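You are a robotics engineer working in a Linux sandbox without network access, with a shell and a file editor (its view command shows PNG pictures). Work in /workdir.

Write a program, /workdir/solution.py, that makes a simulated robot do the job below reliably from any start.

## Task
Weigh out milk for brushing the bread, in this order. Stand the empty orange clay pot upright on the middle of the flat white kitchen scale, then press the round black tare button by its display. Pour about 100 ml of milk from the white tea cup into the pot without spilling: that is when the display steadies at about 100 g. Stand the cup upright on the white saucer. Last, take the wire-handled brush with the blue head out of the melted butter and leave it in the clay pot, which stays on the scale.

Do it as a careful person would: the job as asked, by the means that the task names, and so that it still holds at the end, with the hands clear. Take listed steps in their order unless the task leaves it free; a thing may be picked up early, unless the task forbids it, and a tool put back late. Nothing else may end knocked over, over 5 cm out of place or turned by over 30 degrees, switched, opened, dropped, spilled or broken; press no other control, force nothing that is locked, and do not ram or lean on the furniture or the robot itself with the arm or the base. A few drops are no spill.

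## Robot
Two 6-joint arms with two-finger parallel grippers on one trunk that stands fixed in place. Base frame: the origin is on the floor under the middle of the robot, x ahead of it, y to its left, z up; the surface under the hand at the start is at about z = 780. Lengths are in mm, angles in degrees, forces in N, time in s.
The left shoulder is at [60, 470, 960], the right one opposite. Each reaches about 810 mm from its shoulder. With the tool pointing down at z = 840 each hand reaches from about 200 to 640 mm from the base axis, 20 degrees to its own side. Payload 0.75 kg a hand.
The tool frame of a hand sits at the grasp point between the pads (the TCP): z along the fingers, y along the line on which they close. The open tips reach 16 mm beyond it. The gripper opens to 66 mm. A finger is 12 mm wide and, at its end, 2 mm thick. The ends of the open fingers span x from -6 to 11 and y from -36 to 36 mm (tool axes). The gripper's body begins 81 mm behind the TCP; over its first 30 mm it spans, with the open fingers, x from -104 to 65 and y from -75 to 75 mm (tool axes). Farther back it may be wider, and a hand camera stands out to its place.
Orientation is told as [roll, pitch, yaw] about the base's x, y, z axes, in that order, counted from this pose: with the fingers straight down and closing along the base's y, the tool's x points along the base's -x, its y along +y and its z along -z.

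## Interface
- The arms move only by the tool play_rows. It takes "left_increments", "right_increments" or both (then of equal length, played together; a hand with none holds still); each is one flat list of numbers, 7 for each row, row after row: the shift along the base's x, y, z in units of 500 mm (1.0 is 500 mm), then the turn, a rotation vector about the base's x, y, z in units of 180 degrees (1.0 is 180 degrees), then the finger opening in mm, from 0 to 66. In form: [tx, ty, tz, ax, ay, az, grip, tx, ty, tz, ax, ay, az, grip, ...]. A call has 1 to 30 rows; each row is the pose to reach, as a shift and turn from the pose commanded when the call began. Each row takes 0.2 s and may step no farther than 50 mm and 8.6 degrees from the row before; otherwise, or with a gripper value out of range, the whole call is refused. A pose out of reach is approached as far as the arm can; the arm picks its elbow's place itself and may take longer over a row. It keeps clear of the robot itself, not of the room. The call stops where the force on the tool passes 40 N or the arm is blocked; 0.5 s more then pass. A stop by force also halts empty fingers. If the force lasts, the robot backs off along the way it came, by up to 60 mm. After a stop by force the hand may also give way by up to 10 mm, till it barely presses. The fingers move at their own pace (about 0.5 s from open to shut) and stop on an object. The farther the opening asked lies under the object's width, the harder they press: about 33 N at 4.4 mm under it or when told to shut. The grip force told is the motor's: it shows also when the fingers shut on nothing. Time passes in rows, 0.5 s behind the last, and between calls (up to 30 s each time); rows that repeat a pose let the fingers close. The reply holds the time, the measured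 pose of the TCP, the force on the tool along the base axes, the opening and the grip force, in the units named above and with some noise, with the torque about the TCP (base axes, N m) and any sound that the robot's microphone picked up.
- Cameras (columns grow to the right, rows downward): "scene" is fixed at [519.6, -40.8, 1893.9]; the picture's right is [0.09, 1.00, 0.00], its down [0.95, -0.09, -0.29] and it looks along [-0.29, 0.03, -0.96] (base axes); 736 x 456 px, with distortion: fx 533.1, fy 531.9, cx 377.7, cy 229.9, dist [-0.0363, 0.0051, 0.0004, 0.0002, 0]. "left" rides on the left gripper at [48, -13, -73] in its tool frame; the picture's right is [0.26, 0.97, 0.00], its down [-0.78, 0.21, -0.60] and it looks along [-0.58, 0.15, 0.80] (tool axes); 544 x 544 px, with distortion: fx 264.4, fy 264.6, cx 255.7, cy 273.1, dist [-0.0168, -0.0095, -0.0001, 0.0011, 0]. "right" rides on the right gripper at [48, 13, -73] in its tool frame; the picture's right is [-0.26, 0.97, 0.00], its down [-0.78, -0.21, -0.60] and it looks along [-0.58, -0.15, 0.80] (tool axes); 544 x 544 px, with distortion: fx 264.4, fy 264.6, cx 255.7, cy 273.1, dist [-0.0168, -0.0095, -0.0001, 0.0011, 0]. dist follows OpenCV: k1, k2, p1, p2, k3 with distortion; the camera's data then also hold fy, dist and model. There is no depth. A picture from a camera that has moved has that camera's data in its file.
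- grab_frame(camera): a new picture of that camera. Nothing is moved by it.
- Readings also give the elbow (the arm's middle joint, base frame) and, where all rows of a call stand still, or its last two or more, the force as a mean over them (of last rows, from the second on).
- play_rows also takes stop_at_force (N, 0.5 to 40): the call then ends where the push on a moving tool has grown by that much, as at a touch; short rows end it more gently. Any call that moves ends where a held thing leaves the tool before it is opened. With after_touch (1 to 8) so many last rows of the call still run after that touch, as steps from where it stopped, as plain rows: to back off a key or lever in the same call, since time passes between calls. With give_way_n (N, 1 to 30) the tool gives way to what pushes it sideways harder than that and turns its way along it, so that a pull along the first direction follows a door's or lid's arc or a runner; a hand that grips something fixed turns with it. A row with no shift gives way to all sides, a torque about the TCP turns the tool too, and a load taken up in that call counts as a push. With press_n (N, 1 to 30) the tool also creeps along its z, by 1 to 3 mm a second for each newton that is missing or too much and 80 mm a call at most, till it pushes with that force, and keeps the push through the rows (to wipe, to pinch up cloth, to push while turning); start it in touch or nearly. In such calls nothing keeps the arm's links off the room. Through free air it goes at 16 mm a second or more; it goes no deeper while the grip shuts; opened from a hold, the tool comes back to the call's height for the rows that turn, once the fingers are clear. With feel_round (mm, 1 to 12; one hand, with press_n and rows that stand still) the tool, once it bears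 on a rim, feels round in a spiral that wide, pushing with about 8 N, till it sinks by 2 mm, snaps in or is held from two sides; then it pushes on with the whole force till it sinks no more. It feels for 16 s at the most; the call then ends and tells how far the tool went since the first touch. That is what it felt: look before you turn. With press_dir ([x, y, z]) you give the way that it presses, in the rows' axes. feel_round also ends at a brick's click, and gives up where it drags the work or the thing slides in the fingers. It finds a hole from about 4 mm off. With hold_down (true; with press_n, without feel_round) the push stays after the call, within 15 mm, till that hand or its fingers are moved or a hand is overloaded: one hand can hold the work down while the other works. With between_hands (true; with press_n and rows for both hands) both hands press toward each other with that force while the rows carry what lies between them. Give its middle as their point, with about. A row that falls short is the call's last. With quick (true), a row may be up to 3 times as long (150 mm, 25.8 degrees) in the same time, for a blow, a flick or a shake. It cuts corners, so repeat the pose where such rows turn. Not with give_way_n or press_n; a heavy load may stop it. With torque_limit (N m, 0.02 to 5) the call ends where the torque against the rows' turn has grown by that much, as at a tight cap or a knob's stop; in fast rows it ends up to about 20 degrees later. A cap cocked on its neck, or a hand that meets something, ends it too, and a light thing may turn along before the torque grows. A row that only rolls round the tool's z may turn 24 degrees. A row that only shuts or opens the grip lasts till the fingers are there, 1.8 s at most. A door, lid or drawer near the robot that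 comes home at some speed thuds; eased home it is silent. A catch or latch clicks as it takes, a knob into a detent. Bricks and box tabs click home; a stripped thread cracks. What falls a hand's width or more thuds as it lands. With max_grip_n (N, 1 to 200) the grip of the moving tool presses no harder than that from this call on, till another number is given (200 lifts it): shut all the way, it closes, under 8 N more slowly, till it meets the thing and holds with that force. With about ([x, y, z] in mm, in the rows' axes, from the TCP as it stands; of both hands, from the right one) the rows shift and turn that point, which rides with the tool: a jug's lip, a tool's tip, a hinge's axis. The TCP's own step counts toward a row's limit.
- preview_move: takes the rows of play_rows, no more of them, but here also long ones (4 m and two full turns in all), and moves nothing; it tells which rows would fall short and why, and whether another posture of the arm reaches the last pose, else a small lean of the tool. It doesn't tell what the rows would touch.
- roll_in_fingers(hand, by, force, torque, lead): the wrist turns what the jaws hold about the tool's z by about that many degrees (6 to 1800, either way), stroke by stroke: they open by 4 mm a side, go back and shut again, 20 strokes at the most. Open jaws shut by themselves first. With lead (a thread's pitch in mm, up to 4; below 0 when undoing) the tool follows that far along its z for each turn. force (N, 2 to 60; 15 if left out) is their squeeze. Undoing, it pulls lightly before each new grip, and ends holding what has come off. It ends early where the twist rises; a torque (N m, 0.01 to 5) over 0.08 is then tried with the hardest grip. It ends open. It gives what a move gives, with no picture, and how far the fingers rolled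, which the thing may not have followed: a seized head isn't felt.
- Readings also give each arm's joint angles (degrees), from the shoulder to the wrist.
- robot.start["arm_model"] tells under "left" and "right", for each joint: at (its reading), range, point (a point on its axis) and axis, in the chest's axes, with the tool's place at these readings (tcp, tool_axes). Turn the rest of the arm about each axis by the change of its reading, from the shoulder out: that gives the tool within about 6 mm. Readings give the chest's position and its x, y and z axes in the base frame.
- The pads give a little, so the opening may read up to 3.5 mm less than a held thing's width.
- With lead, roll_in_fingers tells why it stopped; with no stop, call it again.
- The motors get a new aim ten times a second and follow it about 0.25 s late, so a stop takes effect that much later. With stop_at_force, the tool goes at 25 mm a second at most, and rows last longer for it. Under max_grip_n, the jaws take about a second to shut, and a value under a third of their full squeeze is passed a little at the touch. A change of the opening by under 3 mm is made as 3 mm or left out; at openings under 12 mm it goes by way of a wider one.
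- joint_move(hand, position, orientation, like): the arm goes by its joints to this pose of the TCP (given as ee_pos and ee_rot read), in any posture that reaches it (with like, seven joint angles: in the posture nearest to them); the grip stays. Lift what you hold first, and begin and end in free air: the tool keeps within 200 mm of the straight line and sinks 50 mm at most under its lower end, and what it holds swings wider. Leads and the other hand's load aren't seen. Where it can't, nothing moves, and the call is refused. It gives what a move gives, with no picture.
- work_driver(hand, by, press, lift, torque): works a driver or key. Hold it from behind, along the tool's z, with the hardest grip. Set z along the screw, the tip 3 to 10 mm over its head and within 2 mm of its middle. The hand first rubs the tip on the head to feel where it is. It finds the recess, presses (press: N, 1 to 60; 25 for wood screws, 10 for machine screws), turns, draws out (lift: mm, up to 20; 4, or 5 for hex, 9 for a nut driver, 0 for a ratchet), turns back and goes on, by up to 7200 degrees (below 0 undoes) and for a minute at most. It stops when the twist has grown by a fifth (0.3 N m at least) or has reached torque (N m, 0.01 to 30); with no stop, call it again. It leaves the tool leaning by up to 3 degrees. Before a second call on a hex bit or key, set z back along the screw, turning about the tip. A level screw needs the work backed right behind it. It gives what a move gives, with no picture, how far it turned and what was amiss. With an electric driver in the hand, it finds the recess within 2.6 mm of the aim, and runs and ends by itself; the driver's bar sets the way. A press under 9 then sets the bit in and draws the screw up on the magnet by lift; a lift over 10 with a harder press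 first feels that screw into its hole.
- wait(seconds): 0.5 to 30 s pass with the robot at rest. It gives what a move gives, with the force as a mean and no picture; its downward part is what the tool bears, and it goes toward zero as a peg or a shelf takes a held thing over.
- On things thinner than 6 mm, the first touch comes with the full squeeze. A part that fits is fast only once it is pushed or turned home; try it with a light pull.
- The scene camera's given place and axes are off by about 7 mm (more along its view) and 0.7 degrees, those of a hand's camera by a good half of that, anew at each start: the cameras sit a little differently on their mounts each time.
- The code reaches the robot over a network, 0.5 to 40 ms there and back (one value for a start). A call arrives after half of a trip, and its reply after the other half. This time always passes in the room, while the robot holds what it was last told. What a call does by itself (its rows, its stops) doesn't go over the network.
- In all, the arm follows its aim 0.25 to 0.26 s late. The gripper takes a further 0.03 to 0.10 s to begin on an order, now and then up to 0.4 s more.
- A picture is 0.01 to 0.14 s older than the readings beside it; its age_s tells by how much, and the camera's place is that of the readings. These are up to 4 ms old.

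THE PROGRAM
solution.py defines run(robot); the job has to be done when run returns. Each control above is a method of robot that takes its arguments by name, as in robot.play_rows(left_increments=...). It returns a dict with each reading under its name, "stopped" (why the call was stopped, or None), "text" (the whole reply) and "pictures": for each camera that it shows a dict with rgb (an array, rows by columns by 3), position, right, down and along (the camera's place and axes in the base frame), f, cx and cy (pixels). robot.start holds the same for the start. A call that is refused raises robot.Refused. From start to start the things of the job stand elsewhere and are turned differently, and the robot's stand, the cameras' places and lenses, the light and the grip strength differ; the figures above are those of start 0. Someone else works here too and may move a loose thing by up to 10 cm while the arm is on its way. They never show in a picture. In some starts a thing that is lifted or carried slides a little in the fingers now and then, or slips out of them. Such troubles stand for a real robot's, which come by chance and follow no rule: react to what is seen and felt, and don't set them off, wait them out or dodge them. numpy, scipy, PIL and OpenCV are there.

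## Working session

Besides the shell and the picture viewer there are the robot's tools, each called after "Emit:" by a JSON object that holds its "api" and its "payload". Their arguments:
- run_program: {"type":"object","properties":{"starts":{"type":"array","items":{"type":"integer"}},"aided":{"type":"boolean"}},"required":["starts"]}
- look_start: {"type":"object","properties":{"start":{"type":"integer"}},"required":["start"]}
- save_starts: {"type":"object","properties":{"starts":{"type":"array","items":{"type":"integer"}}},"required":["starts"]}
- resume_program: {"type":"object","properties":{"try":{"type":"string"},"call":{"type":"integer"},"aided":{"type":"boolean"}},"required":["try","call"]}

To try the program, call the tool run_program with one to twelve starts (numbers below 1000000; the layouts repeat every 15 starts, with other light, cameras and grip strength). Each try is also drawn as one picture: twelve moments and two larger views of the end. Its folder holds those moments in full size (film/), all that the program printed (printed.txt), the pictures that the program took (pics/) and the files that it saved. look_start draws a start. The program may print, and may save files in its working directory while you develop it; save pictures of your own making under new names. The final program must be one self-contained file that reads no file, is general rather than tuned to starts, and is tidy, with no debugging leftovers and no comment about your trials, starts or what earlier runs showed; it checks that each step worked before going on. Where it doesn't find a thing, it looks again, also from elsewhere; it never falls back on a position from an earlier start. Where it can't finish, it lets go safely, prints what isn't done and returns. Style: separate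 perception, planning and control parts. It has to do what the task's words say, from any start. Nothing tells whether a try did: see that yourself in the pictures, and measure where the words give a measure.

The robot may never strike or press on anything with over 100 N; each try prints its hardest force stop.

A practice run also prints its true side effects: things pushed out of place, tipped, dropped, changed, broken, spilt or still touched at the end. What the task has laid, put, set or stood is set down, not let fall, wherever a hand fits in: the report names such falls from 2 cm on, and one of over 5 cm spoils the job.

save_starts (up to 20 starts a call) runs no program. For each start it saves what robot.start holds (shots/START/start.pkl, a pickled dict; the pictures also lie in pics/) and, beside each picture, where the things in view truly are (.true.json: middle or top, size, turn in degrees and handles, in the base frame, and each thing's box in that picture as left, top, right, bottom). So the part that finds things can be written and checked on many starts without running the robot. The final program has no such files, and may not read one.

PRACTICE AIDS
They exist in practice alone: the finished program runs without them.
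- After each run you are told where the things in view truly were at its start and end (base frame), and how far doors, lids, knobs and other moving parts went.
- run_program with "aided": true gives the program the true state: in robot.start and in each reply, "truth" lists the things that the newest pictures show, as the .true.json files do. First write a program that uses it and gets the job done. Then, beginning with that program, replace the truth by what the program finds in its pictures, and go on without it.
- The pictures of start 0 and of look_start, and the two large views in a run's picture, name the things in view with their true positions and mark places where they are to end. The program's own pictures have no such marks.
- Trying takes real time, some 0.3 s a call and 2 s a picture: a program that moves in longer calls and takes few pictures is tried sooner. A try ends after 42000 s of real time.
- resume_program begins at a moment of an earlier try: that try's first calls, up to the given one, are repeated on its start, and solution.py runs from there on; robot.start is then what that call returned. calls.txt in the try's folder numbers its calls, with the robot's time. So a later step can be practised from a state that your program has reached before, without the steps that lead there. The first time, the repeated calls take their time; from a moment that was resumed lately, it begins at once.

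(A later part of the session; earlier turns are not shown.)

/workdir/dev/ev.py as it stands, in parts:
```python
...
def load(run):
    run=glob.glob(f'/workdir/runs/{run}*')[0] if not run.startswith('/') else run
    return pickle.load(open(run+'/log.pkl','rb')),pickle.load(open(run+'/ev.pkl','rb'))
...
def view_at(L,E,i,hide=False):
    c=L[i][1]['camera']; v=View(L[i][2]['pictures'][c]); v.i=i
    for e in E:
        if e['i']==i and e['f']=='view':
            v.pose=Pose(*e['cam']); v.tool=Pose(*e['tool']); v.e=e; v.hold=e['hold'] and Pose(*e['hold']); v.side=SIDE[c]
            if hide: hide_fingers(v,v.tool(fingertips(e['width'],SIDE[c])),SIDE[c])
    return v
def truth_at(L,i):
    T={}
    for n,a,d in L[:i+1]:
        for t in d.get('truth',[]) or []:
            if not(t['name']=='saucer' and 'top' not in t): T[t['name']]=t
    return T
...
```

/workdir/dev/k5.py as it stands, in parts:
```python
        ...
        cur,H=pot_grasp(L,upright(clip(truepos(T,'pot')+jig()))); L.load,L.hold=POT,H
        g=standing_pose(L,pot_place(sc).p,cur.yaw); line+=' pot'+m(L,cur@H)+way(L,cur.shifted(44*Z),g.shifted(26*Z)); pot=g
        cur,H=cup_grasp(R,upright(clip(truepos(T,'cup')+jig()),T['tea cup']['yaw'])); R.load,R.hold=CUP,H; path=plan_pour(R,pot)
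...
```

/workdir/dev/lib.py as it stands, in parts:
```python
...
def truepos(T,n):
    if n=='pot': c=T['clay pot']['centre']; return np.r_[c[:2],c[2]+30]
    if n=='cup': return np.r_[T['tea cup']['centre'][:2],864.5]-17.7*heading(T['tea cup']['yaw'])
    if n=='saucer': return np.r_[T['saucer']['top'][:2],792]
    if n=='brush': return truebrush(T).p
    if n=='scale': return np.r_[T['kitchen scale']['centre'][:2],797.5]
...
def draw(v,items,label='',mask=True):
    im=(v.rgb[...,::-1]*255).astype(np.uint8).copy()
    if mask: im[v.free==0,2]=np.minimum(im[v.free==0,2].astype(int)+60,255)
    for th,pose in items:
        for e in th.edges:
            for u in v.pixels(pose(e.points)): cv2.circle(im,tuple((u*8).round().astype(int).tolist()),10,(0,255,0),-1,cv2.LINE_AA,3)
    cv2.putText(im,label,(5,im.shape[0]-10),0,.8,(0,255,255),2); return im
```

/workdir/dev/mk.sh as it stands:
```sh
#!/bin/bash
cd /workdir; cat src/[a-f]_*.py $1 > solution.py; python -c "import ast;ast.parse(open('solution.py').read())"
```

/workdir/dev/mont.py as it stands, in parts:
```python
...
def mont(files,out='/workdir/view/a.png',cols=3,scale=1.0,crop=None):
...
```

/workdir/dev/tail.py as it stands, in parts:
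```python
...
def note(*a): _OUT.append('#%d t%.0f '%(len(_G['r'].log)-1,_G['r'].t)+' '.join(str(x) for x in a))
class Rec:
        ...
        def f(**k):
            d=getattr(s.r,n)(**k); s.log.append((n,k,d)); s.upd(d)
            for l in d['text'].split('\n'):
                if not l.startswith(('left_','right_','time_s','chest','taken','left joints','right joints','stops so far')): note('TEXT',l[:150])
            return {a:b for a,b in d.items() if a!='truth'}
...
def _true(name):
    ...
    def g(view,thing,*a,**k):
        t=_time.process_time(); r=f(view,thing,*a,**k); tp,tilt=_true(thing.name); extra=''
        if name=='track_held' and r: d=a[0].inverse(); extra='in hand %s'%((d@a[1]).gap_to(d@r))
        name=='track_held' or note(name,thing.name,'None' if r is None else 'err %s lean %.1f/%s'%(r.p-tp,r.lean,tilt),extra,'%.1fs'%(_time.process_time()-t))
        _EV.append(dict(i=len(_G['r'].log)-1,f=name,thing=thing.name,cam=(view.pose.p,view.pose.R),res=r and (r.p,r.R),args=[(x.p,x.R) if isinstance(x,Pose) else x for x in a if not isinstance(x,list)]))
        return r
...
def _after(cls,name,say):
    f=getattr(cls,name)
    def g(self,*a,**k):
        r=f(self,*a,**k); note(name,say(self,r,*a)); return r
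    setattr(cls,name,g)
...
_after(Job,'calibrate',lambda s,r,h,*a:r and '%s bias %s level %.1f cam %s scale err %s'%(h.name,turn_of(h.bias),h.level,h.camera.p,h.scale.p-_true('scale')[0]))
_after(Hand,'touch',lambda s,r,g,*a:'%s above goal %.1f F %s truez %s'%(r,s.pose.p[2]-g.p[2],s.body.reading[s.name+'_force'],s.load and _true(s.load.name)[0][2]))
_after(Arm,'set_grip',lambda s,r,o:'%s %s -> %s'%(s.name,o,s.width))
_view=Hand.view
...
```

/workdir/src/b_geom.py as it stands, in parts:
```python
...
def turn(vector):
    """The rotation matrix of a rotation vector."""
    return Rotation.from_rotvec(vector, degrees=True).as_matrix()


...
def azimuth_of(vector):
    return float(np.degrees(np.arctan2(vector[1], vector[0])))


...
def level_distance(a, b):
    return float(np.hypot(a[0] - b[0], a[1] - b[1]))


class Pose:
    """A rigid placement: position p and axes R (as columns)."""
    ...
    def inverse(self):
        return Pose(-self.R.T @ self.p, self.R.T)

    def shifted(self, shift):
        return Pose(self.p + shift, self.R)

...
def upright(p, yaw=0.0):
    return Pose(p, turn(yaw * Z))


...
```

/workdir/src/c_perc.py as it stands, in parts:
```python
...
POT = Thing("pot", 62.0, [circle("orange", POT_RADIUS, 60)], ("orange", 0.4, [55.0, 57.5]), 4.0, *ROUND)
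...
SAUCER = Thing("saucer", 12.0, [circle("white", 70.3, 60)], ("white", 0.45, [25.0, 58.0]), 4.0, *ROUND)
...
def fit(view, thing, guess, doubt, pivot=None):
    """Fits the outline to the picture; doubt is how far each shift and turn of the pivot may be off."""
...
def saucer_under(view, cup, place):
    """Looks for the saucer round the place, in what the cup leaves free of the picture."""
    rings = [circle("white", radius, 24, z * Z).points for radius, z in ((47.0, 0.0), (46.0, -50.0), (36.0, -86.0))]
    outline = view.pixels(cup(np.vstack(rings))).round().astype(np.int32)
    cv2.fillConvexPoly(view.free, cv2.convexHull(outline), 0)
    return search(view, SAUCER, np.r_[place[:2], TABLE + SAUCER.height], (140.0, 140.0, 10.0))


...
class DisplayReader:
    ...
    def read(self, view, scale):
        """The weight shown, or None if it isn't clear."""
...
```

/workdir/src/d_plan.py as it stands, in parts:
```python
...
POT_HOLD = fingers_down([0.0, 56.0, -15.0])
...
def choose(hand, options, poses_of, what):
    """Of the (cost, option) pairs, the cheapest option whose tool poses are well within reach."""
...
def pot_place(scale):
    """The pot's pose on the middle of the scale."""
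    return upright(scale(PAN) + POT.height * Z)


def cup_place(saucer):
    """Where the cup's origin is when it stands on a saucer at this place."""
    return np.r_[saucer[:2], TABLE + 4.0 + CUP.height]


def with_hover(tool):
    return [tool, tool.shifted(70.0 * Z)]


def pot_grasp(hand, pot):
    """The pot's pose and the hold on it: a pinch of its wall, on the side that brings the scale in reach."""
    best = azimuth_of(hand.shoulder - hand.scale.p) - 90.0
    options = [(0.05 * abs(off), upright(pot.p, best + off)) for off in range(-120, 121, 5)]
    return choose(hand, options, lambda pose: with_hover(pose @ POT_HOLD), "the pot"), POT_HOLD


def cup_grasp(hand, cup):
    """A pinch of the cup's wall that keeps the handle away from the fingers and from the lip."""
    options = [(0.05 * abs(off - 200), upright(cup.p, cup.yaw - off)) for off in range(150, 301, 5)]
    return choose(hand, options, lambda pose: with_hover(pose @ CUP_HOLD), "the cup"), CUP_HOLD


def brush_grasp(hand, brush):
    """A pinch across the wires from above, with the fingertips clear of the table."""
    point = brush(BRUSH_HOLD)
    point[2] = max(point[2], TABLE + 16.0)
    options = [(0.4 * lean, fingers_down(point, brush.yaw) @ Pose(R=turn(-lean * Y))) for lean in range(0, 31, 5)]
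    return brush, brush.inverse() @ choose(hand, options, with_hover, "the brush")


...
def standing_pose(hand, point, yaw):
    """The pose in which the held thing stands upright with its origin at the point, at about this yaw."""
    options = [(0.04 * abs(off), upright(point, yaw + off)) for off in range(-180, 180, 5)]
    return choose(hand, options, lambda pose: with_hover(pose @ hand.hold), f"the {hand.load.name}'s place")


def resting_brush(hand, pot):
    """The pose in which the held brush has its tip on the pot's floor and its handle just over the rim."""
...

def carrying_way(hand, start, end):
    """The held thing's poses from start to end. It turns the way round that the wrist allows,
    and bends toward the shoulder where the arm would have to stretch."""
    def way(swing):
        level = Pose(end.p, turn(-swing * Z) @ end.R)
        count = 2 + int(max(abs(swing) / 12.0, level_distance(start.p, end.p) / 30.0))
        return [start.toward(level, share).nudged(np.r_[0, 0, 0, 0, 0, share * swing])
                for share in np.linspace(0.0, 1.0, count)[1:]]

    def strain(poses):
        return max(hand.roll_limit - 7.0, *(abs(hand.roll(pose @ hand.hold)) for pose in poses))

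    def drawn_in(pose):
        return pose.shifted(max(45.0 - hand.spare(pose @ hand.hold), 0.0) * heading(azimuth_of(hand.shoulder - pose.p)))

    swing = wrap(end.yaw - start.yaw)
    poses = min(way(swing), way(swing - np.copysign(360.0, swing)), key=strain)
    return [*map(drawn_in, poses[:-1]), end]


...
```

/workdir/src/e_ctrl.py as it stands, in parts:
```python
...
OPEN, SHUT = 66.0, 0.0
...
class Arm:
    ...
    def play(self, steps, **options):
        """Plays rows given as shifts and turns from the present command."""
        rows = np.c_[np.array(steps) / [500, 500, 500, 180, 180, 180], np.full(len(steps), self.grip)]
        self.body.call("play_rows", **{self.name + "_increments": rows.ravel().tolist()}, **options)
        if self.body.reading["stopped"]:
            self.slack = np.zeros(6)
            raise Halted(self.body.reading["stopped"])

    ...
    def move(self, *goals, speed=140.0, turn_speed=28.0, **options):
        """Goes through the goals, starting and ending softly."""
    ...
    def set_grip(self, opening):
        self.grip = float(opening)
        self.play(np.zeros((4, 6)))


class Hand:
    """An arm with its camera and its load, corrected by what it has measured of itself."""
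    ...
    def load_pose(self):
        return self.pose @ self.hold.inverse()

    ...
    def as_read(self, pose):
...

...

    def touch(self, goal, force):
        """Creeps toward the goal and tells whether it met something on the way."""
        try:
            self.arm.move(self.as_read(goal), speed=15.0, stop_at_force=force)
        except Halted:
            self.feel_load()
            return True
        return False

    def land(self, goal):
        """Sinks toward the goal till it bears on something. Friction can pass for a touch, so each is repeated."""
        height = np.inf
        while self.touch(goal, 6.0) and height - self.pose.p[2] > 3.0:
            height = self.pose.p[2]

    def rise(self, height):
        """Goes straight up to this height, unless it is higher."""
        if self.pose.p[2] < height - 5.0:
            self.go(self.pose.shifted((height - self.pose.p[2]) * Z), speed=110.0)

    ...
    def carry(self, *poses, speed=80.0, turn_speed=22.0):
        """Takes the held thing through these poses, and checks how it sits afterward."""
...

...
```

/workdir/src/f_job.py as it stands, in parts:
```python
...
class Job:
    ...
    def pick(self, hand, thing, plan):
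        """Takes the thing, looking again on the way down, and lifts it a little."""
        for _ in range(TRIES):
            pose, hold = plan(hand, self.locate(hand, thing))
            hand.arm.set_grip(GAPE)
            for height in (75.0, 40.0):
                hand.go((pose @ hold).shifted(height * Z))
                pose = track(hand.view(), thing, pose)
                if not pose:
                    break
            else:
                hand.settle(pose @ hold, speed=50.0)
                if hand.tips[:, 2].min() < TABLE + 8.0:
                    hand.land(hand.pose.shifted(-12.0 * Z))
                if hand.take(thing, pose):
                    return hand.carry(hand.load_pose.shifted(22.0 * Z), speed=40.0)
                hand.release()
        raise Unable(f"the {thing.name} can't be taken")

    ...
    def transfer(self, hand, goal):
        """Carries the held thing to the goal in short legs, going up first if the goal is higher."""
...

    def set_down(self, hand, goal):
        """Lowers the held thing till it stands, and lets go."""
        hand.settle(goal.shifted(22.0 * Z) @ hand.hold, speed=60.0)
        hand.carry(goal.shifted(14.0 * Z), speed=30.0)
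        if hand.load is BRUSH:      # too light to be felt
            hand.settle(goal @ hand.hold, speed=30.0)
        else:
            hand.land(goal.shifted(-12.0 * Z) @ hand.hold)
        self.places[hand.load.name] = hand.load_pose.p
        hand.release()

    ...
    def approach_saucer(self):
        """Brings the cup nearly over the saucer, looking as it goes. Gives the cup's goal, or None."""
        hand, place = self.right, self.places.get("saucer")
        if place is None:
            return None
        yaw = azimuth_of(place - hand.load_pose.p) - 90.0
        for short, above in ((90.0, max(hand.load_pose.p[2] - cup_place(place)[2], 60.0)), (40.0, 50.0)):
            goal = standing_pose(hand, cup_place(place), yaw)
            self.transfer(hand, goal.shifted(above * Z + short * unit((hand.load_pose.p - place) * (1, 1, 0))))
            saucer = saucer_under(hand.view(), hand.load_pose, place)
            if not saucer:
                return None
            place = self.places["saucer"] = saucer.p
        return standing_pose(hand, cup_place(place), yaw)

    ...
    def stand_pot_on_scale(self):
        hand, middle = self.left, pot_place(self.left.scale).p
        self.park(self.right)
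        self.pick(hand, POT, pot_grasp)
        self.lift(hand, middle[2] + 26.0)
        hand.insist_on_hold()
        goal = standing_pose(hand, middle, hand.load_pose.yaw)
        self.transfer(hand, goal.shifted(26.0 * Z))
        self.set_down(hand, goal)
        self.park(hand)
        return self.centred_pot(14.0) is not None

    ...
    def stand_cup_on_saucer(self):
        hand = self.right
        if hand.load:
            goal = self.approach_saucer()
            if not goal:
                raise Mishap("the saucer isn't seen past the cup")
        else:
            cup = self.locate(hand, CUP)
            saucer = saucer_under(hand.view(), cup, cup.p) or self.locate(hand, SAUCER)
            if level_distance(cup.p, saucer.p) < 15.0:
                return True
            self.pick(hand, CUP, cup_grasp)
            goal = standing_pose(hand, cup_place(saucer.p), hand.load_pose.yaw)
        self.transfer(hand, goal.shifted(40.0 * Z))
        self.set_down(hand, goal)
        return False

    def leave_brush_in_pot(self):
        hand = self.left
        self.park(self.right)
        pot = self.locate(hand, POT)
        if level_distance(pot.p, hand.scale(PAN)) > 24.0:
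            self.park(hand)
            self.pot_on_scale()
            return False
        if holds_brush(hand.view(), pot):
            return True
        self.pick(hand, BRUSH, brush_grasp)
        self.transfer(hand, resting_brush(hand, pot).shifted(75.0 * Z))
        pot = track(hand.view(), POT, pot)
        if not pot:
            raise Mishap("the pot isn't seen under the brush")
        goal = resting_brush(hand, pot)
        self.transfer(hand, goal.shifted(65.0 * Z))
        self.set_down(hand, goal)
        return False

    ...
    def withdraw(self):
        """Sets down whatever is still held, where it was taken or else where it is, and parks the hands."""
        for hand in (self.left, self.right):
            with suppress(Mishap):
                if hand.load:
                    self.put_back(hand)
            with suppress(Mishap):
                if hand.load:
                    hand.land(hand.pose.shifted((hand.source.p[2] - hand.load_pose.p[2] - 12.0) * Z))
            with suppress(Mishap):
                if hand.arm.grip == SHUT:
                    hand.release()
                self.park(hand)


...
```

```bash
cd /workdir && python - <<'E'
def sub(path, a, b):
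    s=open(path).read(); assert s.count(a)==1,(path,a,s.count(a)); open(path,'w').write(s.replace(a,b))
D='src/d_plan.py'
s=open(D).read(); i=s.index('def pot_grasp'); j=s.index('def cup_grasp')
s=s[:i]+'''def pot_grasp(hand, pot):
    """The pot's pose and the hold on it: a pinch of its wall, from a side that brings the scale in reach."""
    def tool_poses(option):
        pose, hold = option
        return with_hover(pose @ hold) + with_hover(upright(pot_place(hand.scale).p, pose.yaw) @ hold)

    best = azimuth_of(hand.shoulder - hand.scale.p) - 90.0
    options = [(0.05 * abs(off) + 0.25 * abs(lean), (upright(pot.p, best + off), POT_HOLD @ Pose(R=turn(lean * Y))))
               for off, lean in product(range(-120, 121, 5), (0, -10, 10, -20, 20))]
    return choose(hand, options, tool_poses, "the pot")


'''+s[j:]
open(D,'w').write(s)
sub(D,'for lean in range(0, 31, 5)]','for lean in range(0, 36, 5)]')
C='src/e_ctrl.py'
s=open(C).read(); i=s.index('    def touch(self'); j=s.index('    def rise(self')
s=s[:i]+'''    def touch(self, goal, force):
        """Creeps toward the goal till it meets something."""
        with suppress(Halted):
            self.arm.move(self.as_read(goal), speed=15.0, stop_at_force=force)

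    def land(self):
        """Sinks till the fingers or their load bear lightly on something."""
        height = np.inf
        while height - self.pose.p[2] > 22.0:
            height = self.pose.p[2]
            with suppress(Halted):
                self.arm.play(np.zeros((10, 6)), press_n=3.0, press_dir=[0.0, 0.0, -1.0])

'''+s[j:]
open(C,'w').write(s)
J='src/f_job.py'
sub(J,'hand.land(goal.shifted(-12.0 * Z) @ hand.hold)','hand.land()')
sub(J,'hand.land(hand.pose.shifted(-12.0 * Z))','hand.land()')
sub(J,'hand.land(hand.pose.shifted((hand.source.p[2] - hand.load_pose.p[2] - 12.0) * Z))','hand.land()')
sub(J,'hand.carry(goal.shifted(14.0 * Z), speed=30.0)','hand.carry(goal.shifted(10.0 * Z), speed=30.0)')
T='dev/tail.py'
s=open(T).read(); i=s.index("_after(Hand,'touch'"); j=s.index("_after(Arm,'set_grip'")
s=s[:i]+'''_after(Hand,'touch',lambda s,r,g,*a:'T above goal %.1f F %s'%(s.pose.p[2]-g.p[2],s.body.reading[s.name+'_force']))
_after(Hand,'land',lambda s,r:'z %.1f F %s true %s'%((s.load_pose if s.load else s.pose).p[2],s.body.reading[s.name+'_force'],s.load and _true(s.load.name)))
'''+s[j:]
open(T,'w').write(s)
E
sed -i 's/tch=\[.*/tch=[re.sub(r".* land ","",l)[:75].replace("array","") for l in d if " land " in l]/' dev/sm.py
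sed -i "s/line+=' pot'+m(L,cur@H)/line+=' l%2.0f'%(180-H.lean)+' pot'+m(L,cur@H)+m(L,*with_hover(g@H))/" dev/k5.py
dev/mk.sh dev/tail.py; cd dev; python k5.py 0 2.5 0 | cut -c1-60
```

```text
 0 360,0 l 0 pot 24 28 way(m 30 t   0) cup h 195 13 way(m 24
 1 360,0 l 0 pot 32 26 way(m 28 t   0) cup h 185 14 way(m 24
 2 360,0 l 0 pot 27 29 way(m 32 t   0) cup h 200 32 way(m 39
 3 360,-50 l 0 pot 34 11 way(m 16 t   0) cup h 200 35 way(m 
 4 360,0 l 0 pot 33 27 way(m 29 t   0) cup h 200 39 way(m 34
 5 360,0 l 0 pot 29 29 way(m 31 t   0) cup h 200 38 way(m 39
 6 360,-50 l 0 pot 34 11 way(m 17 t   0) cup h 200 35 way(m 
 7 360,-50 l 0 pot 31 14 way(m 19 t   0) cup h 200 28 way(m 
 8 410,0 l 0 pot 31 23 way(m 25 t   0) cup h 200 27 way(m 27
 9 410,-50 l20 pot 34 12 way(m 17 t   0) cup h 200 30 way(m 
10 360,0 l 0 pot 24 29 way(m 31 t   0) cup h 200 16 way(m 28
11 360,-50 l 0 pot 31 11 way(m 16 t   0) cup h 200 37 way(m 
12 360,-50 l10 pot 31 12 way(m 17 t   0) cup h 220 13 way(m 
13 360,50 l 0 pot 23 36 way(m 32 t   0) cup h 180 15 way(m 2
14 360,50 l 0 pot 29 34 way(m 36 t   0) cup h 200 36 way(m 2
0.2698638439178467 175.0
```

Emit:
{"api": "run_program", "payload": {"starts": [9,11], "aided": true}}

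```text
start 9: the program ran to its end; ended at 345 s after 211 calls; force stops 0; side effects: none; picture: runs/019_start9/film.png
truly, at the start (base frame, mm): clay pot middle [343.0, 259.0, 812.0], turned -110.0 degrees; kitchen scale pan top [410.0, -32.0, 798.0], turned 0.0 degrees; kitchen scale tare button middle [465.0, -136.0, 799.0], slid to -0.0 (shut 0.0, open 2.0); tea cup middle [371.0, -226.0, 823.0], turned -12.0 degrees; saucer top [348.0, -450.0, 784.0], turned -138.0 degrees; basting brush middle [559.0, 200.0, 831.0], turned 44.0 degrees; kitchen scale middle [410.0, -50.0, 789.0], turned 0.0 degrees; melted butter bowl middle [530.0, 170.0, 802.0], turned -90.0 degrees; bell pepper strip middle [554.0, 8.0, 811.0], turned 83.0 degrees; bell pepper strip middle [563.0, -14.0, 805.0], turned -47.0 degrees; bell pepper strip middle [561.0, 13.0, 803.0], turned -111.0 degrees; bell pepper strip middle [568.0, 7.0, 805.0], turned 66.0 degrees; bell pepper strip middle [562.0, 25.0, 808.0], turned 56.0 degrees; bell pepper strip middle [571.0, -4.0, 800.0], turned 109.0 degrees; bell pepper strip middle [582.0, 12.0, 809.0], turned -106.0 degrees; parsley sprig middle [605.0, -107.0, 796.0], turned -53.0 degrees
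truly, at the end (base frame, mm): clay pot middle [410.0, -36.0, 830.0], turned -102.0 degrees; kitchen scale pan top [410.0, -32.0, 798.0], turned 0.0 degrees; kitchen scale tare button middle [465.0, -136.0, 799.0], slid to -0.0 (shut 0.0, open 2.0); tea cup middle [366.0, -447.0, 827.0], turned 13.0 degrees; saucer top [348.0, -450.0, 784.0], turned -138.0 degrees; basting brush middle [444.0, -52.0, 850.0], turned -30.0 degrees; saucer middle [348.0, -450.0, 788.0], turned -138.0 degrees
truly, parts that move: kitchen scale tare button slides from 0 (shut) to 2 (open) mm: -0 at the start, -0 to 2 on the way, -0 at the end
The display steadied at 101 g.
Trying again: the pot isn't seen under the brush.

start 11: the program ran to its end; ended at 296 s after 183 calls; force stops 0; side effects: none; picture: runs/019_start11/film.png
truly, at the start (base frame, mm): clay pot middle [340.0, 267.0, 812.0], turned 155.0 degrees; kitchen scale pan top [360.0, -32.0, 798.0], turned 0.0 degrees; kitchen scale tare button middle [415.0, -136.0, 799.0], slid to -0.0 (shut 0.0, open 2.0); tea cup middle [396.0, -247.0, 823.0], turned -13.0 degrees; saucer top [360.0, -489.0, 784.0], turned -80.0 degrees; basting brush middle [509.0, 200.0, 831.0], turned 44.0 degrees; kitchen scale middle [360.0, -50.0, 789.0], turned 0.0 degrees; bell pepper strip middle [504.0, 8.0, 811.0], turned 83.0 degrees; bell pepper strip middle [513.0, -14.0, 805.0], turned -47.0 degrees; bell pepper strip middle [512.0, 25.0, 808.0], turned 56.0 degrees; bell pepper strip middle [518.0, 7.0, 805.0], turned 66.0 degrees; bell pepper strip middle [521.0, -4.0, 800.0], turned 109.0 degrees; bell pepper strip middle [532.0, 12.0, 809.0], turned -106.0 degrees; bell pepper strip middle [537.0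, 1.0, 804.0], turned -173.0 degrees; bell pepper strip middle [536.0, -8.0, 801.0], turned 20.0 degrees; bell pepper bowl middle [535.0, 4.0, 799.0], turned -90.0 degrees
truly, at the end (base frame, mm): clay pot middle [365.0, -40.0, 830.0], turned 160.0 degrees; kitchen scale pan top [360.0, -32.0, 798.0], turned 0.0 degrees; kitchen scale tare button middle [415.0, -136.0, 799.0], slid to -0.0 (shut 0.0, open 2.0); tea cup middle [378.0, -483.0, 827.0], turned 22.0 degrees; saucer top [360.0, -489.0, 784.0], turned -80.0 degrees; basting brush middle [366.0, -1.0, 851.0], turned 87.0 degrees; saucer middle [360.0, -489.0, 788.0], turned -80.0 degrees
truly, parts that move: kitchen scale tare button slides from 0 (shut) to 2 (open) mm: -0 at the start, -0 to 2 on the way, -0 at the end
The display steadied at 101 g.
```

```bash
cd /workdir/dev; python sm.py '019*'; grep -A45 'choose the brush' ../runs/019_start9/dev.txt | cut -c1-150 | head -50; I=$(grep -E ' track pot' ../runs/019_start9/dev.txt | tail -2 | sed 's/#\([0-9]*\).*/\1/' | paste -sd,); J=$(grep -E ' track pot' ../runs/019_start11/dev.txt | tail -1 | sed 's/#\([0-9]*\).*/\1/'); echo $I $J; python - <<E
from ev import *
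ims=[]
for run,idx in (('019_start9',[$I]),('019_start11',[$J])):
    L,E=load(run)
    for i in idx:
        v=view_at(L,E,i,True); p=upright(truepos(truth_at(L,i),'pot')); f=fit(v,POT,p,(10,10,6,.7,.7,.01)); print(i,f.match,f.visible); ims.append(draw(v,[(POT,f.pose)],str(i)))
mont(ims,cols=3,scale=.7)
E
```

```text
019_start9 reads 0 0@23 0@23 55@60 77@65 101@22 101@22 | None ['#131s:brush', '#153t:pot', '#173s:brush'] | slide {'pot': 2, 'cup': 3, 'brush': 3} | touch z 862.3 F [-2.3, 2.9, 5.0] true (([410.0, -36.0, 862.0]), 4) z 871.7 F [0.6, -3.1, 4.8] true (([347.8, -451.0, 869.5]), 2)
019_start11 reads 0 0@24 0@24 71@61 101@22 101@22 | None ['#140s:brush'] | slide {'pot': 2, 'cup': 6, 'brush': 3} | touch z 862.7 F [5.3, -9.2, 10.7] true (([364.0, -37.0, 862.0]), 4) z 875.6 F [-1.7, -0.8, 5.1] true (([362.7, -487.9, 868.5]), 3)
#133 t215 choose the brush margin 12 cost 14.0
#134 t220 set_grip left 44.0 -> 43.6
#136 t224 track brush err [2.6 5.3 -0.1] lean 36.5/36  0.1s
#138 t226 track brush err [4.6 7.0 -2.3] lean 38.2/36  0.1s
#141 t231 set_grip left 0.0 -> 6.3
#142 t231 slide brush true [0.0 0.0 0.0] seen [1.3 -0.6 -4.6 -0.6 1.7 0.4] w 6.3 err [4.6 7.0 -2.3] lean 38.2/36 z 807
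#144 t233 slide brush true [0.4 0.4 0.0] seen [1.3 -0.6 -4.6 -0.6 1.7 0.4] w 6.3 err [2.7 3.7 0.9] lean 36.5/36 z 814
#144 t233 choose the pot margin 12 cost 7.3
#146 t237 slide brush true [0.8 0.6 -0.1] seen [1.3 -0.6 -4.6 -0.6 1.7 0.4] w 6.3 err [3.2 3.8 1.0] lean 36.5/36 z 904
#148 t240 slide brush true [0.7 1.3 0.4] seen [1.3 -0.6 -4.6 -0.6 1.7 0.4] w 5.9 err [4.7 -0.2 1.4] lean 38.7/38 z 907
#150 t244 slide brush true [2.1 2.1 0.6] seen [1.3 -0.6 -4.6 -0.6 1.7 0.4] w 5.9 err [4.2 -4.0 2.7] lean 43.2/42 z 916
#152 t246 slide brush true [3.4 2.6 0.4] seen [1.3 -0.6 -4.6 -0.6 1.7 0.4] w 5.9 err [3.7 -5.7 3.6] lean 44.1/43 z 904
#153 t246 track pot None  0.1s
#155 t250 slide brush true [1.1 1.7 0.6] seen [1.3 -0.6 -4.6 -0.6 1.7 0.4] w 5.9 err [4.5 -1.4 2.2] lean 41.5/41 z 895
#157 t254 slide brush true [0.6 0.5 0.2] seen [1.3 -0.6 -4.6 -0.6 1.7 0.4] w 5.9 err [3.5 2.7 1.7] lean 40.0/40 z 920
#159 t256 slide brush true [1.0 0.8 0.2] seen [1.3 -0.6 -4.6 -0.6 1.7 0.4] w 5.9 err [3.5 3.3 1.6] lean 38.4/38 z 906
#163 t262 slide brush true [0.3 1.2 -0.0] seen [1.3 -0.6 -4.6 -0.6 1.7 0.4] w 5.9 err [3.5 2.9 0.8] lean 38.6/38 z 818
#167 t270 set_grip left 44.0 -> 44.2
#172 t283 search pot err [4.0 -3.7 -0.6] lean 0.2/0  0.1s
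#173 t283 search brush None  0.0s
#175 t286 search brush err [3.8 0.1 0.6] lean 30.9/34  4.3s
#175 t286 choose the brush margin 11 cost 12.0
#176 t292 set_grip left 44.0 -> 44.2
#178 t295 track brush err [1.7 3.2 2.9] lean 32.4/34  0.1s
#180 t297 track brush err [1.5 2.2 3.2] lean 32.4/34  0.1s
#184 t304 set_grip left 0.0 -> 6.6
#185 t304 slide brush true [0.0 0.0 0.0] seen [-0.2 1.4 -0.0 -0.7 -0.0 0.5] w 6.6 err [2.5 1.2 3.2] lean 32.4/34 z 807
#187 t306 slide brush true [1.0 0.1 0.1] seen [-0.2 1.4 -0.0 -0.7 -0.0 0.5] w 6.6 err [2.3 2.5 4.3] lean 32.1/34 z 814
#187 t306 choose the pot margin 16 cost 8.1
#189 t310 slide brush true [1.2 0.7 -0.2] seen [-0.2 1.4 -0.0 -0.7 -0.0 0.5] w 6.6 err [3.0 2.3 4.1] lean 32.1/34 z 904
#191 t313 slide brush true [1.1 1.1 0.2] seen [-0.2 1.4 -0.0 -0.7 -0.0 0.5] w 6.6 err [3.3 0.8 4.3] lean 36.8/38 z 907
#193 t316 slide brush true [1.3 1.8 0.5] seen [-0.2 1.4 -0.0 -0.7 -0.0 0.5] w 6.6 err [2.5 -0.9 5.6] lean 43.4/44 z 913
#195 t318 slide brush true [1.3 2.2 0.3] seen [-0.2 1.4 -0.0 -0.7 -0.0 0.5] w 6.6 err [2.1 -1.4 6.0] lean 44.8/46 z 904
#196 t318 track pot err [1.6 0.4 1.4] lean 0.2/0  0.1s
#196 t318 choose the pot margin 11 cost 5.8
#198 t322 slide brush true [3.3 2.1 0.3] seen [-0.2 1.4 -0.0 -0.7 -0.0 0.5] w 6.6 err [2.7 -4.2 6.1] lean 44.0/45 z 896
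#203 t329 slide brush true [2.5 2.6 0.3] seen [-0.2 1.4 -0.0 -0.7 -0.0 0.5] w 6.6 err [2.0 -4.3 5.5] lean 44.1/45 z 844
#205 t334 set_grip left 44.0 -> 43.6
#209 t340 search pot err [4.1 -3.1 -1.1] lean 0.2/0  0.1s
#210 t340 search brush err [6.6 -4.4 -1.5] lean 36.8/36  0.1s
153,196 164
153 0.5555555555555556 0.15
196 0.8571428571428571 0.23333333333333334
164 1.0 0.55
```

View /workdir/view/a.png

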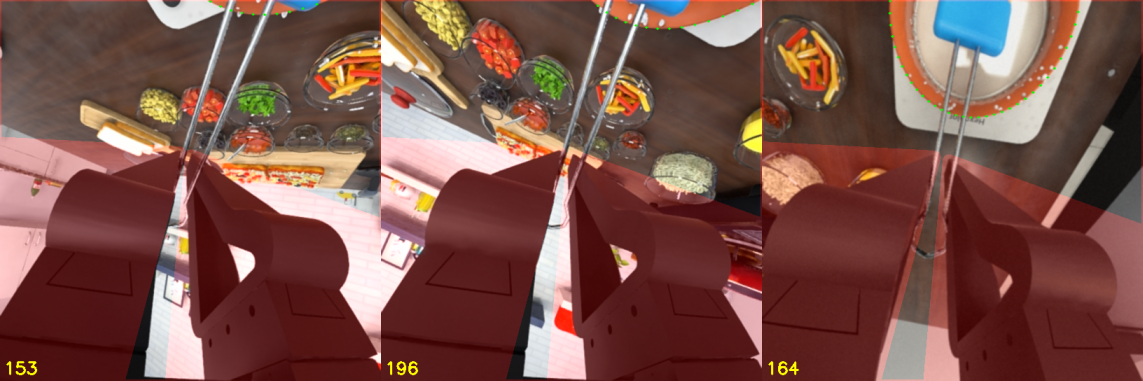

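```bash
cd /workdir/dev; cat > h8.py <<'E'
from ev import *
for run in sorted(glob.glob('/workdir/runs/01[6-9]*')):
    L,E=load(run); V=[e for e in E if e['f']=='view' and e['load']=='cup']; out=[]
    for e in V[-4:]:
        i=e['i']; v=view_at(L,E,i,True); t=truepos(truth_at(L,i),'saucer'); cup=v.tool@v.hold.inverse()
        r=saucer_under(v,cup,t+[3,-3,0]); f=r and fit(v,SAUCER,r,(1,1,1,.1,.1,.1))
        out.append('z%.0f d%.0f '%(cup.p[2]-868.5,level_distance(cup.p,t))+('%.0f,%.0f %.2f*%.2f'%(*(r.p-t)[:2],f.match,f.visible) if r else 'None'))
    if V: print(run.split('/')[-1],' | '.join(out))
E
python h8.py
```

```text
016_start1 z51 d37 2,-3 0.97*0.50 | z51 d37 3,-3 0.97*0.50 | z41 d4 2,-2 1.00*0.27 | z16 d5 2,-2 1.00*0.25
016_start5 z52 d42 3,0 1.00*0.43 | z52 d42 3,0 1.00*0.43 | z39 d3 4,-0 1.00*0.30 | z14 d4 4,-1 1.00*0.27
017_start0 z54 d37 0,-2 1.00*0.35 | z54 d37 0,-2 1.00*0.35 | z38 d4 -2,-3 1.00*0.27 | z18 d5 -1,-1 1.00*0.25
017_start2 z57 d38 -1,0 1.00*0.37 | z57 d38 -1,0 1.00*0.37 | z40 d1 -1,3 1.00*0.27 | z15 d1 0,1 1.00*0.23
017_start3 z55 d41 -4,2 1.00*0.43 | z55 d41 -4,2 1.00*0.43 | z40 d5 -6,3 0.95*0.32 | z15 d5 -5,4 1.00*0.30
017_start4 z51 d44 7,-2 1.00*0.37 | z51 d44 7,-2 1.00*0.37 | z38 d5 9,-5 1.00*0.23 | z13 d8 8,-4 1.00*0.23
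017_start6 z55 d40 4,-2 1.00*0.40 | z55 d40 4,-2 1.00*0.40 | z37 d2 3,-2 1.00*0.27 | z15 d5 4,-2 1.00*0.25
017_start7 z53 d39 1,1 1.00*0.45 | z53 d39 1,1 1.00*0.45 | z39 d2 0,1 1.00*0.32 | z12 d1 1,1 1.00*0.28
018_start12 z52 d37 0,-2 1.00*0.50 | z52 d37 0,-2 1.00*0.52 | z37 d3 0,-1 1.00*0.32 | z16 d2 1,-1 1.00*0.30
018_start13 z52 d39 5,-1 1.00*0.43 | z52 d39 5,-1 1.00*0.45 | z41 d5 5,1 1.00*0.32 | z16 d7 5,-0 1.00*0.30
018_start6 z52 d39 3,-1 1.00*0.38 | z52 d39 4,-1 1.00*0.38 | z38 d1 3,-2 1.00*0.25 | z18 d6 3,-2 1.00*0.22
018_start8 z54 d35 -0,-5 1.00*0.45 | z54 d35 -0,-4 1.00*0.45 | z39 d3 -1,-5 1.00*0.32 | z14 d4 -0,-4 0.94*0.30
019_start11 z53 d45 8,2 1.00*0.30 | z53 d45 8,3 1.00*0.30 | z36 d6 10,-0 1.00*0.22 | z11 d8 None
019_start9 z53 d37 0,-2 1.00*0.42 | z53 d37 1,-1 1.00*0.42 | z41 d1 -1,-2 1.00*0.30 | z9 d2 -0,-0 0.94*0.28
```

```bash
cd /workdir && python - <<'E'
def sub(path, a, b):
    s=open(path).read(); assert s.count(a)==1,(path,a,s.count(a)); open(path,'w').write(s.replace(a,b))
J='src/f_job.py'
sub(J,'''        for short, above in ((90.0, max(hand.load_pose.p[2] - cup_place(place)[2], 60.0)), (40.0, 50.0)):
''','''        for short, above in ((90.0, 98.0), (40.0, 55.0), (12.0, 28.0)):
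''')
sub(J,'''            goal = standing_pose(hand, cup_place(saucer.p), hand.load_pose.yaw)
        self.transfer(hand, goal.shifted(40.0 * Z))
''','''            goal = standing_pose(hand, cup_place(saucer.p), hand.load_pose.yaw)
            self.transfer(hand, goal.shifted(40.0 * Z))
''')
sub(J,'''        self.transfer(hand, resting_brush(hand, pot).shifted(75.0 * Z))
''','''        self.transfer(hand, short_of(hand, resting_brush(hand, pot)).shifted(75.0 * Z))
''')
sub(J,'''        goal = standing_pose(hand, middle, hand.load_pose.yaw)
''','''        if hand.load_pose.p[0] > middle[0] + 15.0:      # keep to the near part of the table, off the bowls
            self.transfer(hand, hand.load_pose.shifted((middle[0] - hand.load_pose.p[0]) * X))
        goal = standing_pose(hand, middle, hand.load_pose.yaw)
''')
D='src/d_plan.py'
sub(D,'''def carrying_way(''','''def short_of(hand, pose):
    """The held thing's pose, moved back so that a leaning camera doesn't look past its place."""
    return pose.shifted(-120.0 * (pose @ hand.hold).R[:, 2] * (1, 1, 0))


def carrying_way(''')
E
cp dev/tail.py dev/tail_fault.py; cat >> dev/tail_fault.py <<'E'
# forced faults, to exercise the recovery paths
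_S={'pours':0,'brush':0,'pot':0,'cup':0}
_nt=next_tilt
def next_tilt(tilt,weight): return _nt(tilt,weight+(_G.get('short',20) if _S['pours']==1 else 0))
_pb=Job.pour_briskly
def _p(self,*a): _S['pours']+=1; return _pb(self,*a)
Job.pour_briskly=_p
_carry=Hand.carry
def _cy(self,*p,**k):
    _carry(self,*p,**k); n=self.load.name; _S[n]+=1
    if (n,_S[n]) in (('brush',3),('pot',3)): note('FAULT drop',n); self.arm.set_grip(30); self.arm.set_grip(SHUT)
    if (n,_S[n])==('cup',5): note('FAULT slide'); self.first_hold=self.first_hold.shifted([0,0,20])
Hand.carry=_cy
E
dev/mk.sh dev/tail_fault.py
```

```text
(no output)
```

Emit:
{"api": "run_program", "payload": {"starts": [10,14,24], "aided": true}}

```text
start 10: the program ran to its end; ended at 463 s after 277 calls; force stops 0; side effects: none; picture: runs/020_start10/film.png
truly, at the start (base frame, mm): clay pot middle [262.0, 251.0, 812.0], turned 54.0 degrees; kitchen scale pan top [360.0, 18.0, 798.0], turned 0.0 degrees; kitchen scale tare button middle [415.0, -86.0, 799.0], slid to -0.0 (shut 0.0, open 2.0); tea cup middle [372.0, -198.0, 823.0], turned -76.0 degrees; saucer top [309.0, -394.0, 784.0], turned -84.0 degrees; basting brush middle [509.0, 250.0, 831.0], turned 44.0 degrees; kitchen scale middle [360.0, 0.0, 789.0], turned 0.0 degrees; bell pepper strip middle [513.0, 36.0, 805.0], turned -47.0 degrees; bell pepper strip middle [504.0, 58.0, 811.0], turned 83.0 degrees; parsley sprig middle [548.0, -40.0, 794.0], turned -103.0 degrees; parsley sprig middle [555.0, -57.0, 796.0], turned -53.0 degrees; bell pepper strip middle [521.0, 46.0, 800.0], turned 109.0 degrees; bell pepper strip middle [518.0, 57.0, 805.0], turned 66.0 degrees; bell pepper strip middle [511.0, 63.0, 803.0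], turned -111.0 degrees; parsley sprig middle [567.0, -49.0, 802.0], turned -27.0 degrees; parsley sprig middle [555.0, -37.0, 793.0], turned -105.0 degrees
truly, at the end (base frame, mm): clay pot middle [361.0, 14.0, 830.0], turned 85.0 degrees; kitchen scale pan top [360.0, 18.0, 798.0], turned 0.0 degrees; kitchen scale tare button middle [415.0, -86.0, 799.0], slid to -0.0 (shut 0.0, open 2.0); tea cup middle [325.0, -392.0, 827.0], turned 16.0 degrees; saucer top [309.0, -394.0, 784.0], turned -84.0 degrees; basting brush middle [367.0, 51.0, 850.0], turned 79.0 degrees; saucer middle [309.0, -394.0, 788.0], turned -84.0 degrees
truly, parts that move: kitchen scale tare button slides from 0 (shut) to 2 (open) mm: -0 at the start, -0 to 1 on the way, -0 at the end
Trying again: the pot slipped out of the fingers.
Trying again: the cup slid far in the fingers.
The display steadied at 94 g.
Trying again: the brush slipped out of the fingers.

start 14: the program ran to its end; ended at 360 s after 217 calls; force stops 0; side effects: spilled 54 ml or g; butter bowl was pushed out of place; something was spilt; picture: runs/020_start14/film.png
truly, at the start (base frame, mm): clay pot middle [274.0, 259.0, 812.0], turned 119.0 degrees; kitchen scale pan top [360.0, 68.0, 798.0], turned 0.0 degrees; kitchen scale tare button middle [415.0, -36.0, 799.0], slid to -0.0 (shut 0.0, open 2.0); tea cup middle [355.0, -136.0, 823.0], turned 91.0 degrees; saucer top [341.0, -367.0, 784.0], turned 22.0 degrees; basting brush middle [510.0, 300.0, 831.0], turned 44.0 degrees; kitchen scale middle [360.0, 50.0, 789.0], turned 0.0 degrees; melted butter bowl middle [480.0, 270.0, 802.0], turned -90.0 degrees; bell pepper strip middle [504.0, 108.0, 811.0], turned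 83.0 degrees; bell pepper strip middle [512.0, 125.0, 808.0], turned 56.0 degrees; bell pepper strip middle [518.0, 107.0, 805.0], turned 66.0 degrees; bell pepper strip middle [532.0, 112.0, 809.0], turned -106.0 degrees; bell pepper strip middle [539.0, 125.0, 804.0], turned -176.0 degrees; bell pepper strip middle [513.0, 86.0, 805.0], turned -47.0 degrees; bell pepper strip middle [521.0, 96.0, 800.0], turned 109.0 degrees; bell pepper strip middle [537.0, 101.0, 804.0], turned -173.0 degrees
truly, at the end (base frame, mm): clay pot middle [365.0, 67.0, 830.0], turned 140.0 degrees; kitchen scale pan top [360.0, 68.0, 798.0], turned 0.0 degrees; kitchen scale tare button middle [415.0, -36.0, 799.0], slid to -0.0 (shut 0.0, open 2.0); tea cup middle [360.0, -362.0, 827.0], turned 19.0 degrees; saucer top [341.0, -367.0, 784.0], turned 22.0 degrees; basting brush middle [493.0, 240.0, 784.0], turned 10.0 degrees; saucer middle [341.0, -367.0, 788.0], turned 22.0 degrees; melted butter bowl middle [421.0, 290.0, 802.0], turned -55.0 degrees
truly, parts that move: kitchen scale tare button slides from 0 (shut) to 2 (open) mm: -0 at the start, -0 to 1.7 on the way, -0 at the end
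Trying again: the pot slipped out of the fingers.
The display steadied at 97 g.
Trying again: the brush slipped out of the fingers.
Trying again: the brush slipped out of the fingers.
Stopped: the brush isn't found. Not done: leaving the brush in the pot.

start 24: the program ran to its end; ended at 437 s after 269 calls; force stops 0; side effects: basting brush was dropped, not set down; picture: runs/020_start24/film.png
truly, at the start (base frame, mm): clay pot middle [343.0, 259.0, 812.0], turned -110.0 degrees; kitchen scale pan top [410.0, -32.0, 798.0], turned 0.0 degrees; kitchen scale tare button middle [465.0, -136.0, 799.0], slid to -0.0 (shut 0.0, open 2.0); tea cup middle [371.0, -226.0, 823.0], turned -12.0 degrees; saucer top [348.0, -450.0, 784.0], turned -138.0 degrees; basting brush middle [559.0, 200.0, 831.0], turned 44.0 degrees; kitchen scale middle [410.0, -50.0, 789.0], turned 0.0 degrees; melted butter bowl middle [530.0, 170.0, 802.0], turned -90.0 degrees; bell pepper strip middle [554.0, 8.0, 811.0], turned 83.0 degrees; bell pepper strip middle [562.0, 25.0, 808.0], turned 56.0 degrees; bell pepper strip middle [568.0, 8.0, 805.0], turned 66.0 degrees; bell pepper strip middle [582.0, 12.0, 809.0], turned -106.0 degrees; bell pepper strip middle [563.0, -14.0, 805.0], turned -47.0 degrees; bell pepper strip middle [589.0, 25.0, 804.0], turned -176.0 degrees; bell pepper strip middle [571.0, -4.0, 800.0], turned 109.0 degrees; bell pepper bowl middle [585.0, 5.0, 799.0], turned -90.0 degrees
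truly, at the end (base frame, mm): clay pot middle [410.0, -35.0, 830.0], turned -127.0 degrees; kitchen scale pan top [410.0, -32.0, 798.0], turned 0.0 degrees; kitchen scale tare button middle [465.0, -136.0, 799.0], slid to -0.0 (shut 0.0, open 2.0); tea cup middle [363.0, -446.0, 827.0], turned 19.0 degrees; basting brush middle [555.0, 109.0, 784.0], turned 43.0 degrees; saucer middle [348.0, -450.0, 788.0], turned -138.0 degrees
truly, parts that move: kitchen scale tare button slides from 0 (shut) to 2 (open) mm: -0 at the start, -0 to 2 on the way, -0 at the end
Trying again: the pot slipped out of the fingers.
Trying again: the cup slid far in the fingers.
Trying again: the cup slid far in the fingers.
The display steadied at 100 g.
Trying again: the brush slipped out of the fingers.
Stopped: the brush is out of reach. Not done: leaving the brush in the pot.
```

```bash
cd /workdir && ls && ls runs && python dev/sm.py '020*' && wc -l src/*.py && cat dev/mk.sh
```

```text
dev
old
pics
runs
shots
solution.py
src
src_old
start0
view
002_start0
003_start0
004_start0
005_start0
006_start0
007_start0
008_start0
009_start0
010_start1
010_start2
010_start3
010_start4
010_start5
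011_start10
011_start11
011_start12
011_start13
011_start14
011_start4
011_start6
011_start7
011_start8
011_start9
012_start0
013_start0
014_start0
015_start0
015_start1
015_start2
015_start3
015_start4
015_start5
016_start1
016_start5
017_start0
017_start2
017_start3
017_start4
017_start6
017_start7
018_start12
018_start13
018_start6
018_start8
018_start9
019_start11
019_start9
020_start10
020_start14
020_start24
020_start10 reads 0 0@24 0@24 30@60 65@66 81@24 81@24 82@69 94@24 94@23 | None ['#206s:brush', '#231s:pot', '#236s:brush'] | slide {'pot': 1, 'cup': 5, 'brush': 2} | touch z 859.9 F [-0.7, 0.4, 3.4] true (([361.0, 14.0, 860.0]), 1) z 870.5 F [0.1, 1.5, 6.2] true (([367.3, -182.7, 864.5]), 1) z 874.7 F [3.8, -0.5, 5.9] true (([307.1, -397.2, 868.5]), 1)
020_start14 reads 0 0@24 0@24 41@58 72@64 86@24 86@24 86@65 97@25 97@25 | None ['#154s:brush', '#179s:brush', '#204s:brush', '#206s:brush', '#208s:brush', '#210s:brush', '#214s:brush', '#216s:brush'] | slide {'pot': 4, 'cup': 5, 'brush': 1} | touch z 863.4 F [2.3, -2.5, 4.5] true (([365.0, 68.0, 861.0]), 1) z 873.2 F [3.9, 0.0, 4.1] true (([342.3, -367.8, 869.5]), 2) z 801.0 F [-3.0, -3.5, 10.2] true None #198 t319 TEXT stopped in row 9 (left hand): the held thing left the tool; the commanded p
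020_start24 reads 0 0@23 0@23 38@60 63@64 83@23 83@23 83@68 91@23 91@23 92@72 100@23 100@23 | None ['#236s:brush', '#264s:brush'] | slide {'pot': 3, 'cup': 25, 'brush': 1} | touch z 861.3 F [-1.3, 0.1, 6.2] true (([409.0, -35.0, 860.0]), 1) z 868.2 F [-0.7, 0.2, 6.9] true (([354.8, -223.0, 864.5]), 1) z 869.1 F [0.0, 2.5, 7.1] true (([357.6, -224.9, 864.5]), 2) z 872.0 F [0.5, -2.0, 9.8] true (([346.3, -451.8, 868.5]), 1) #256 t404 TEXT heard: thud
   13 src/a_head.py
  147 src/b_geom.py
  401 src/c_perc.py
  203 src/d_plan.py
  229 src/e_ctrl.py
  402 src/f_job.py
 1395 total
#!/bin/bash
cd /workdir; cat src/[a-f]_*.py $1 > solution.py; python -c "import ast;ast.parse(open('solution.py').read())"
```

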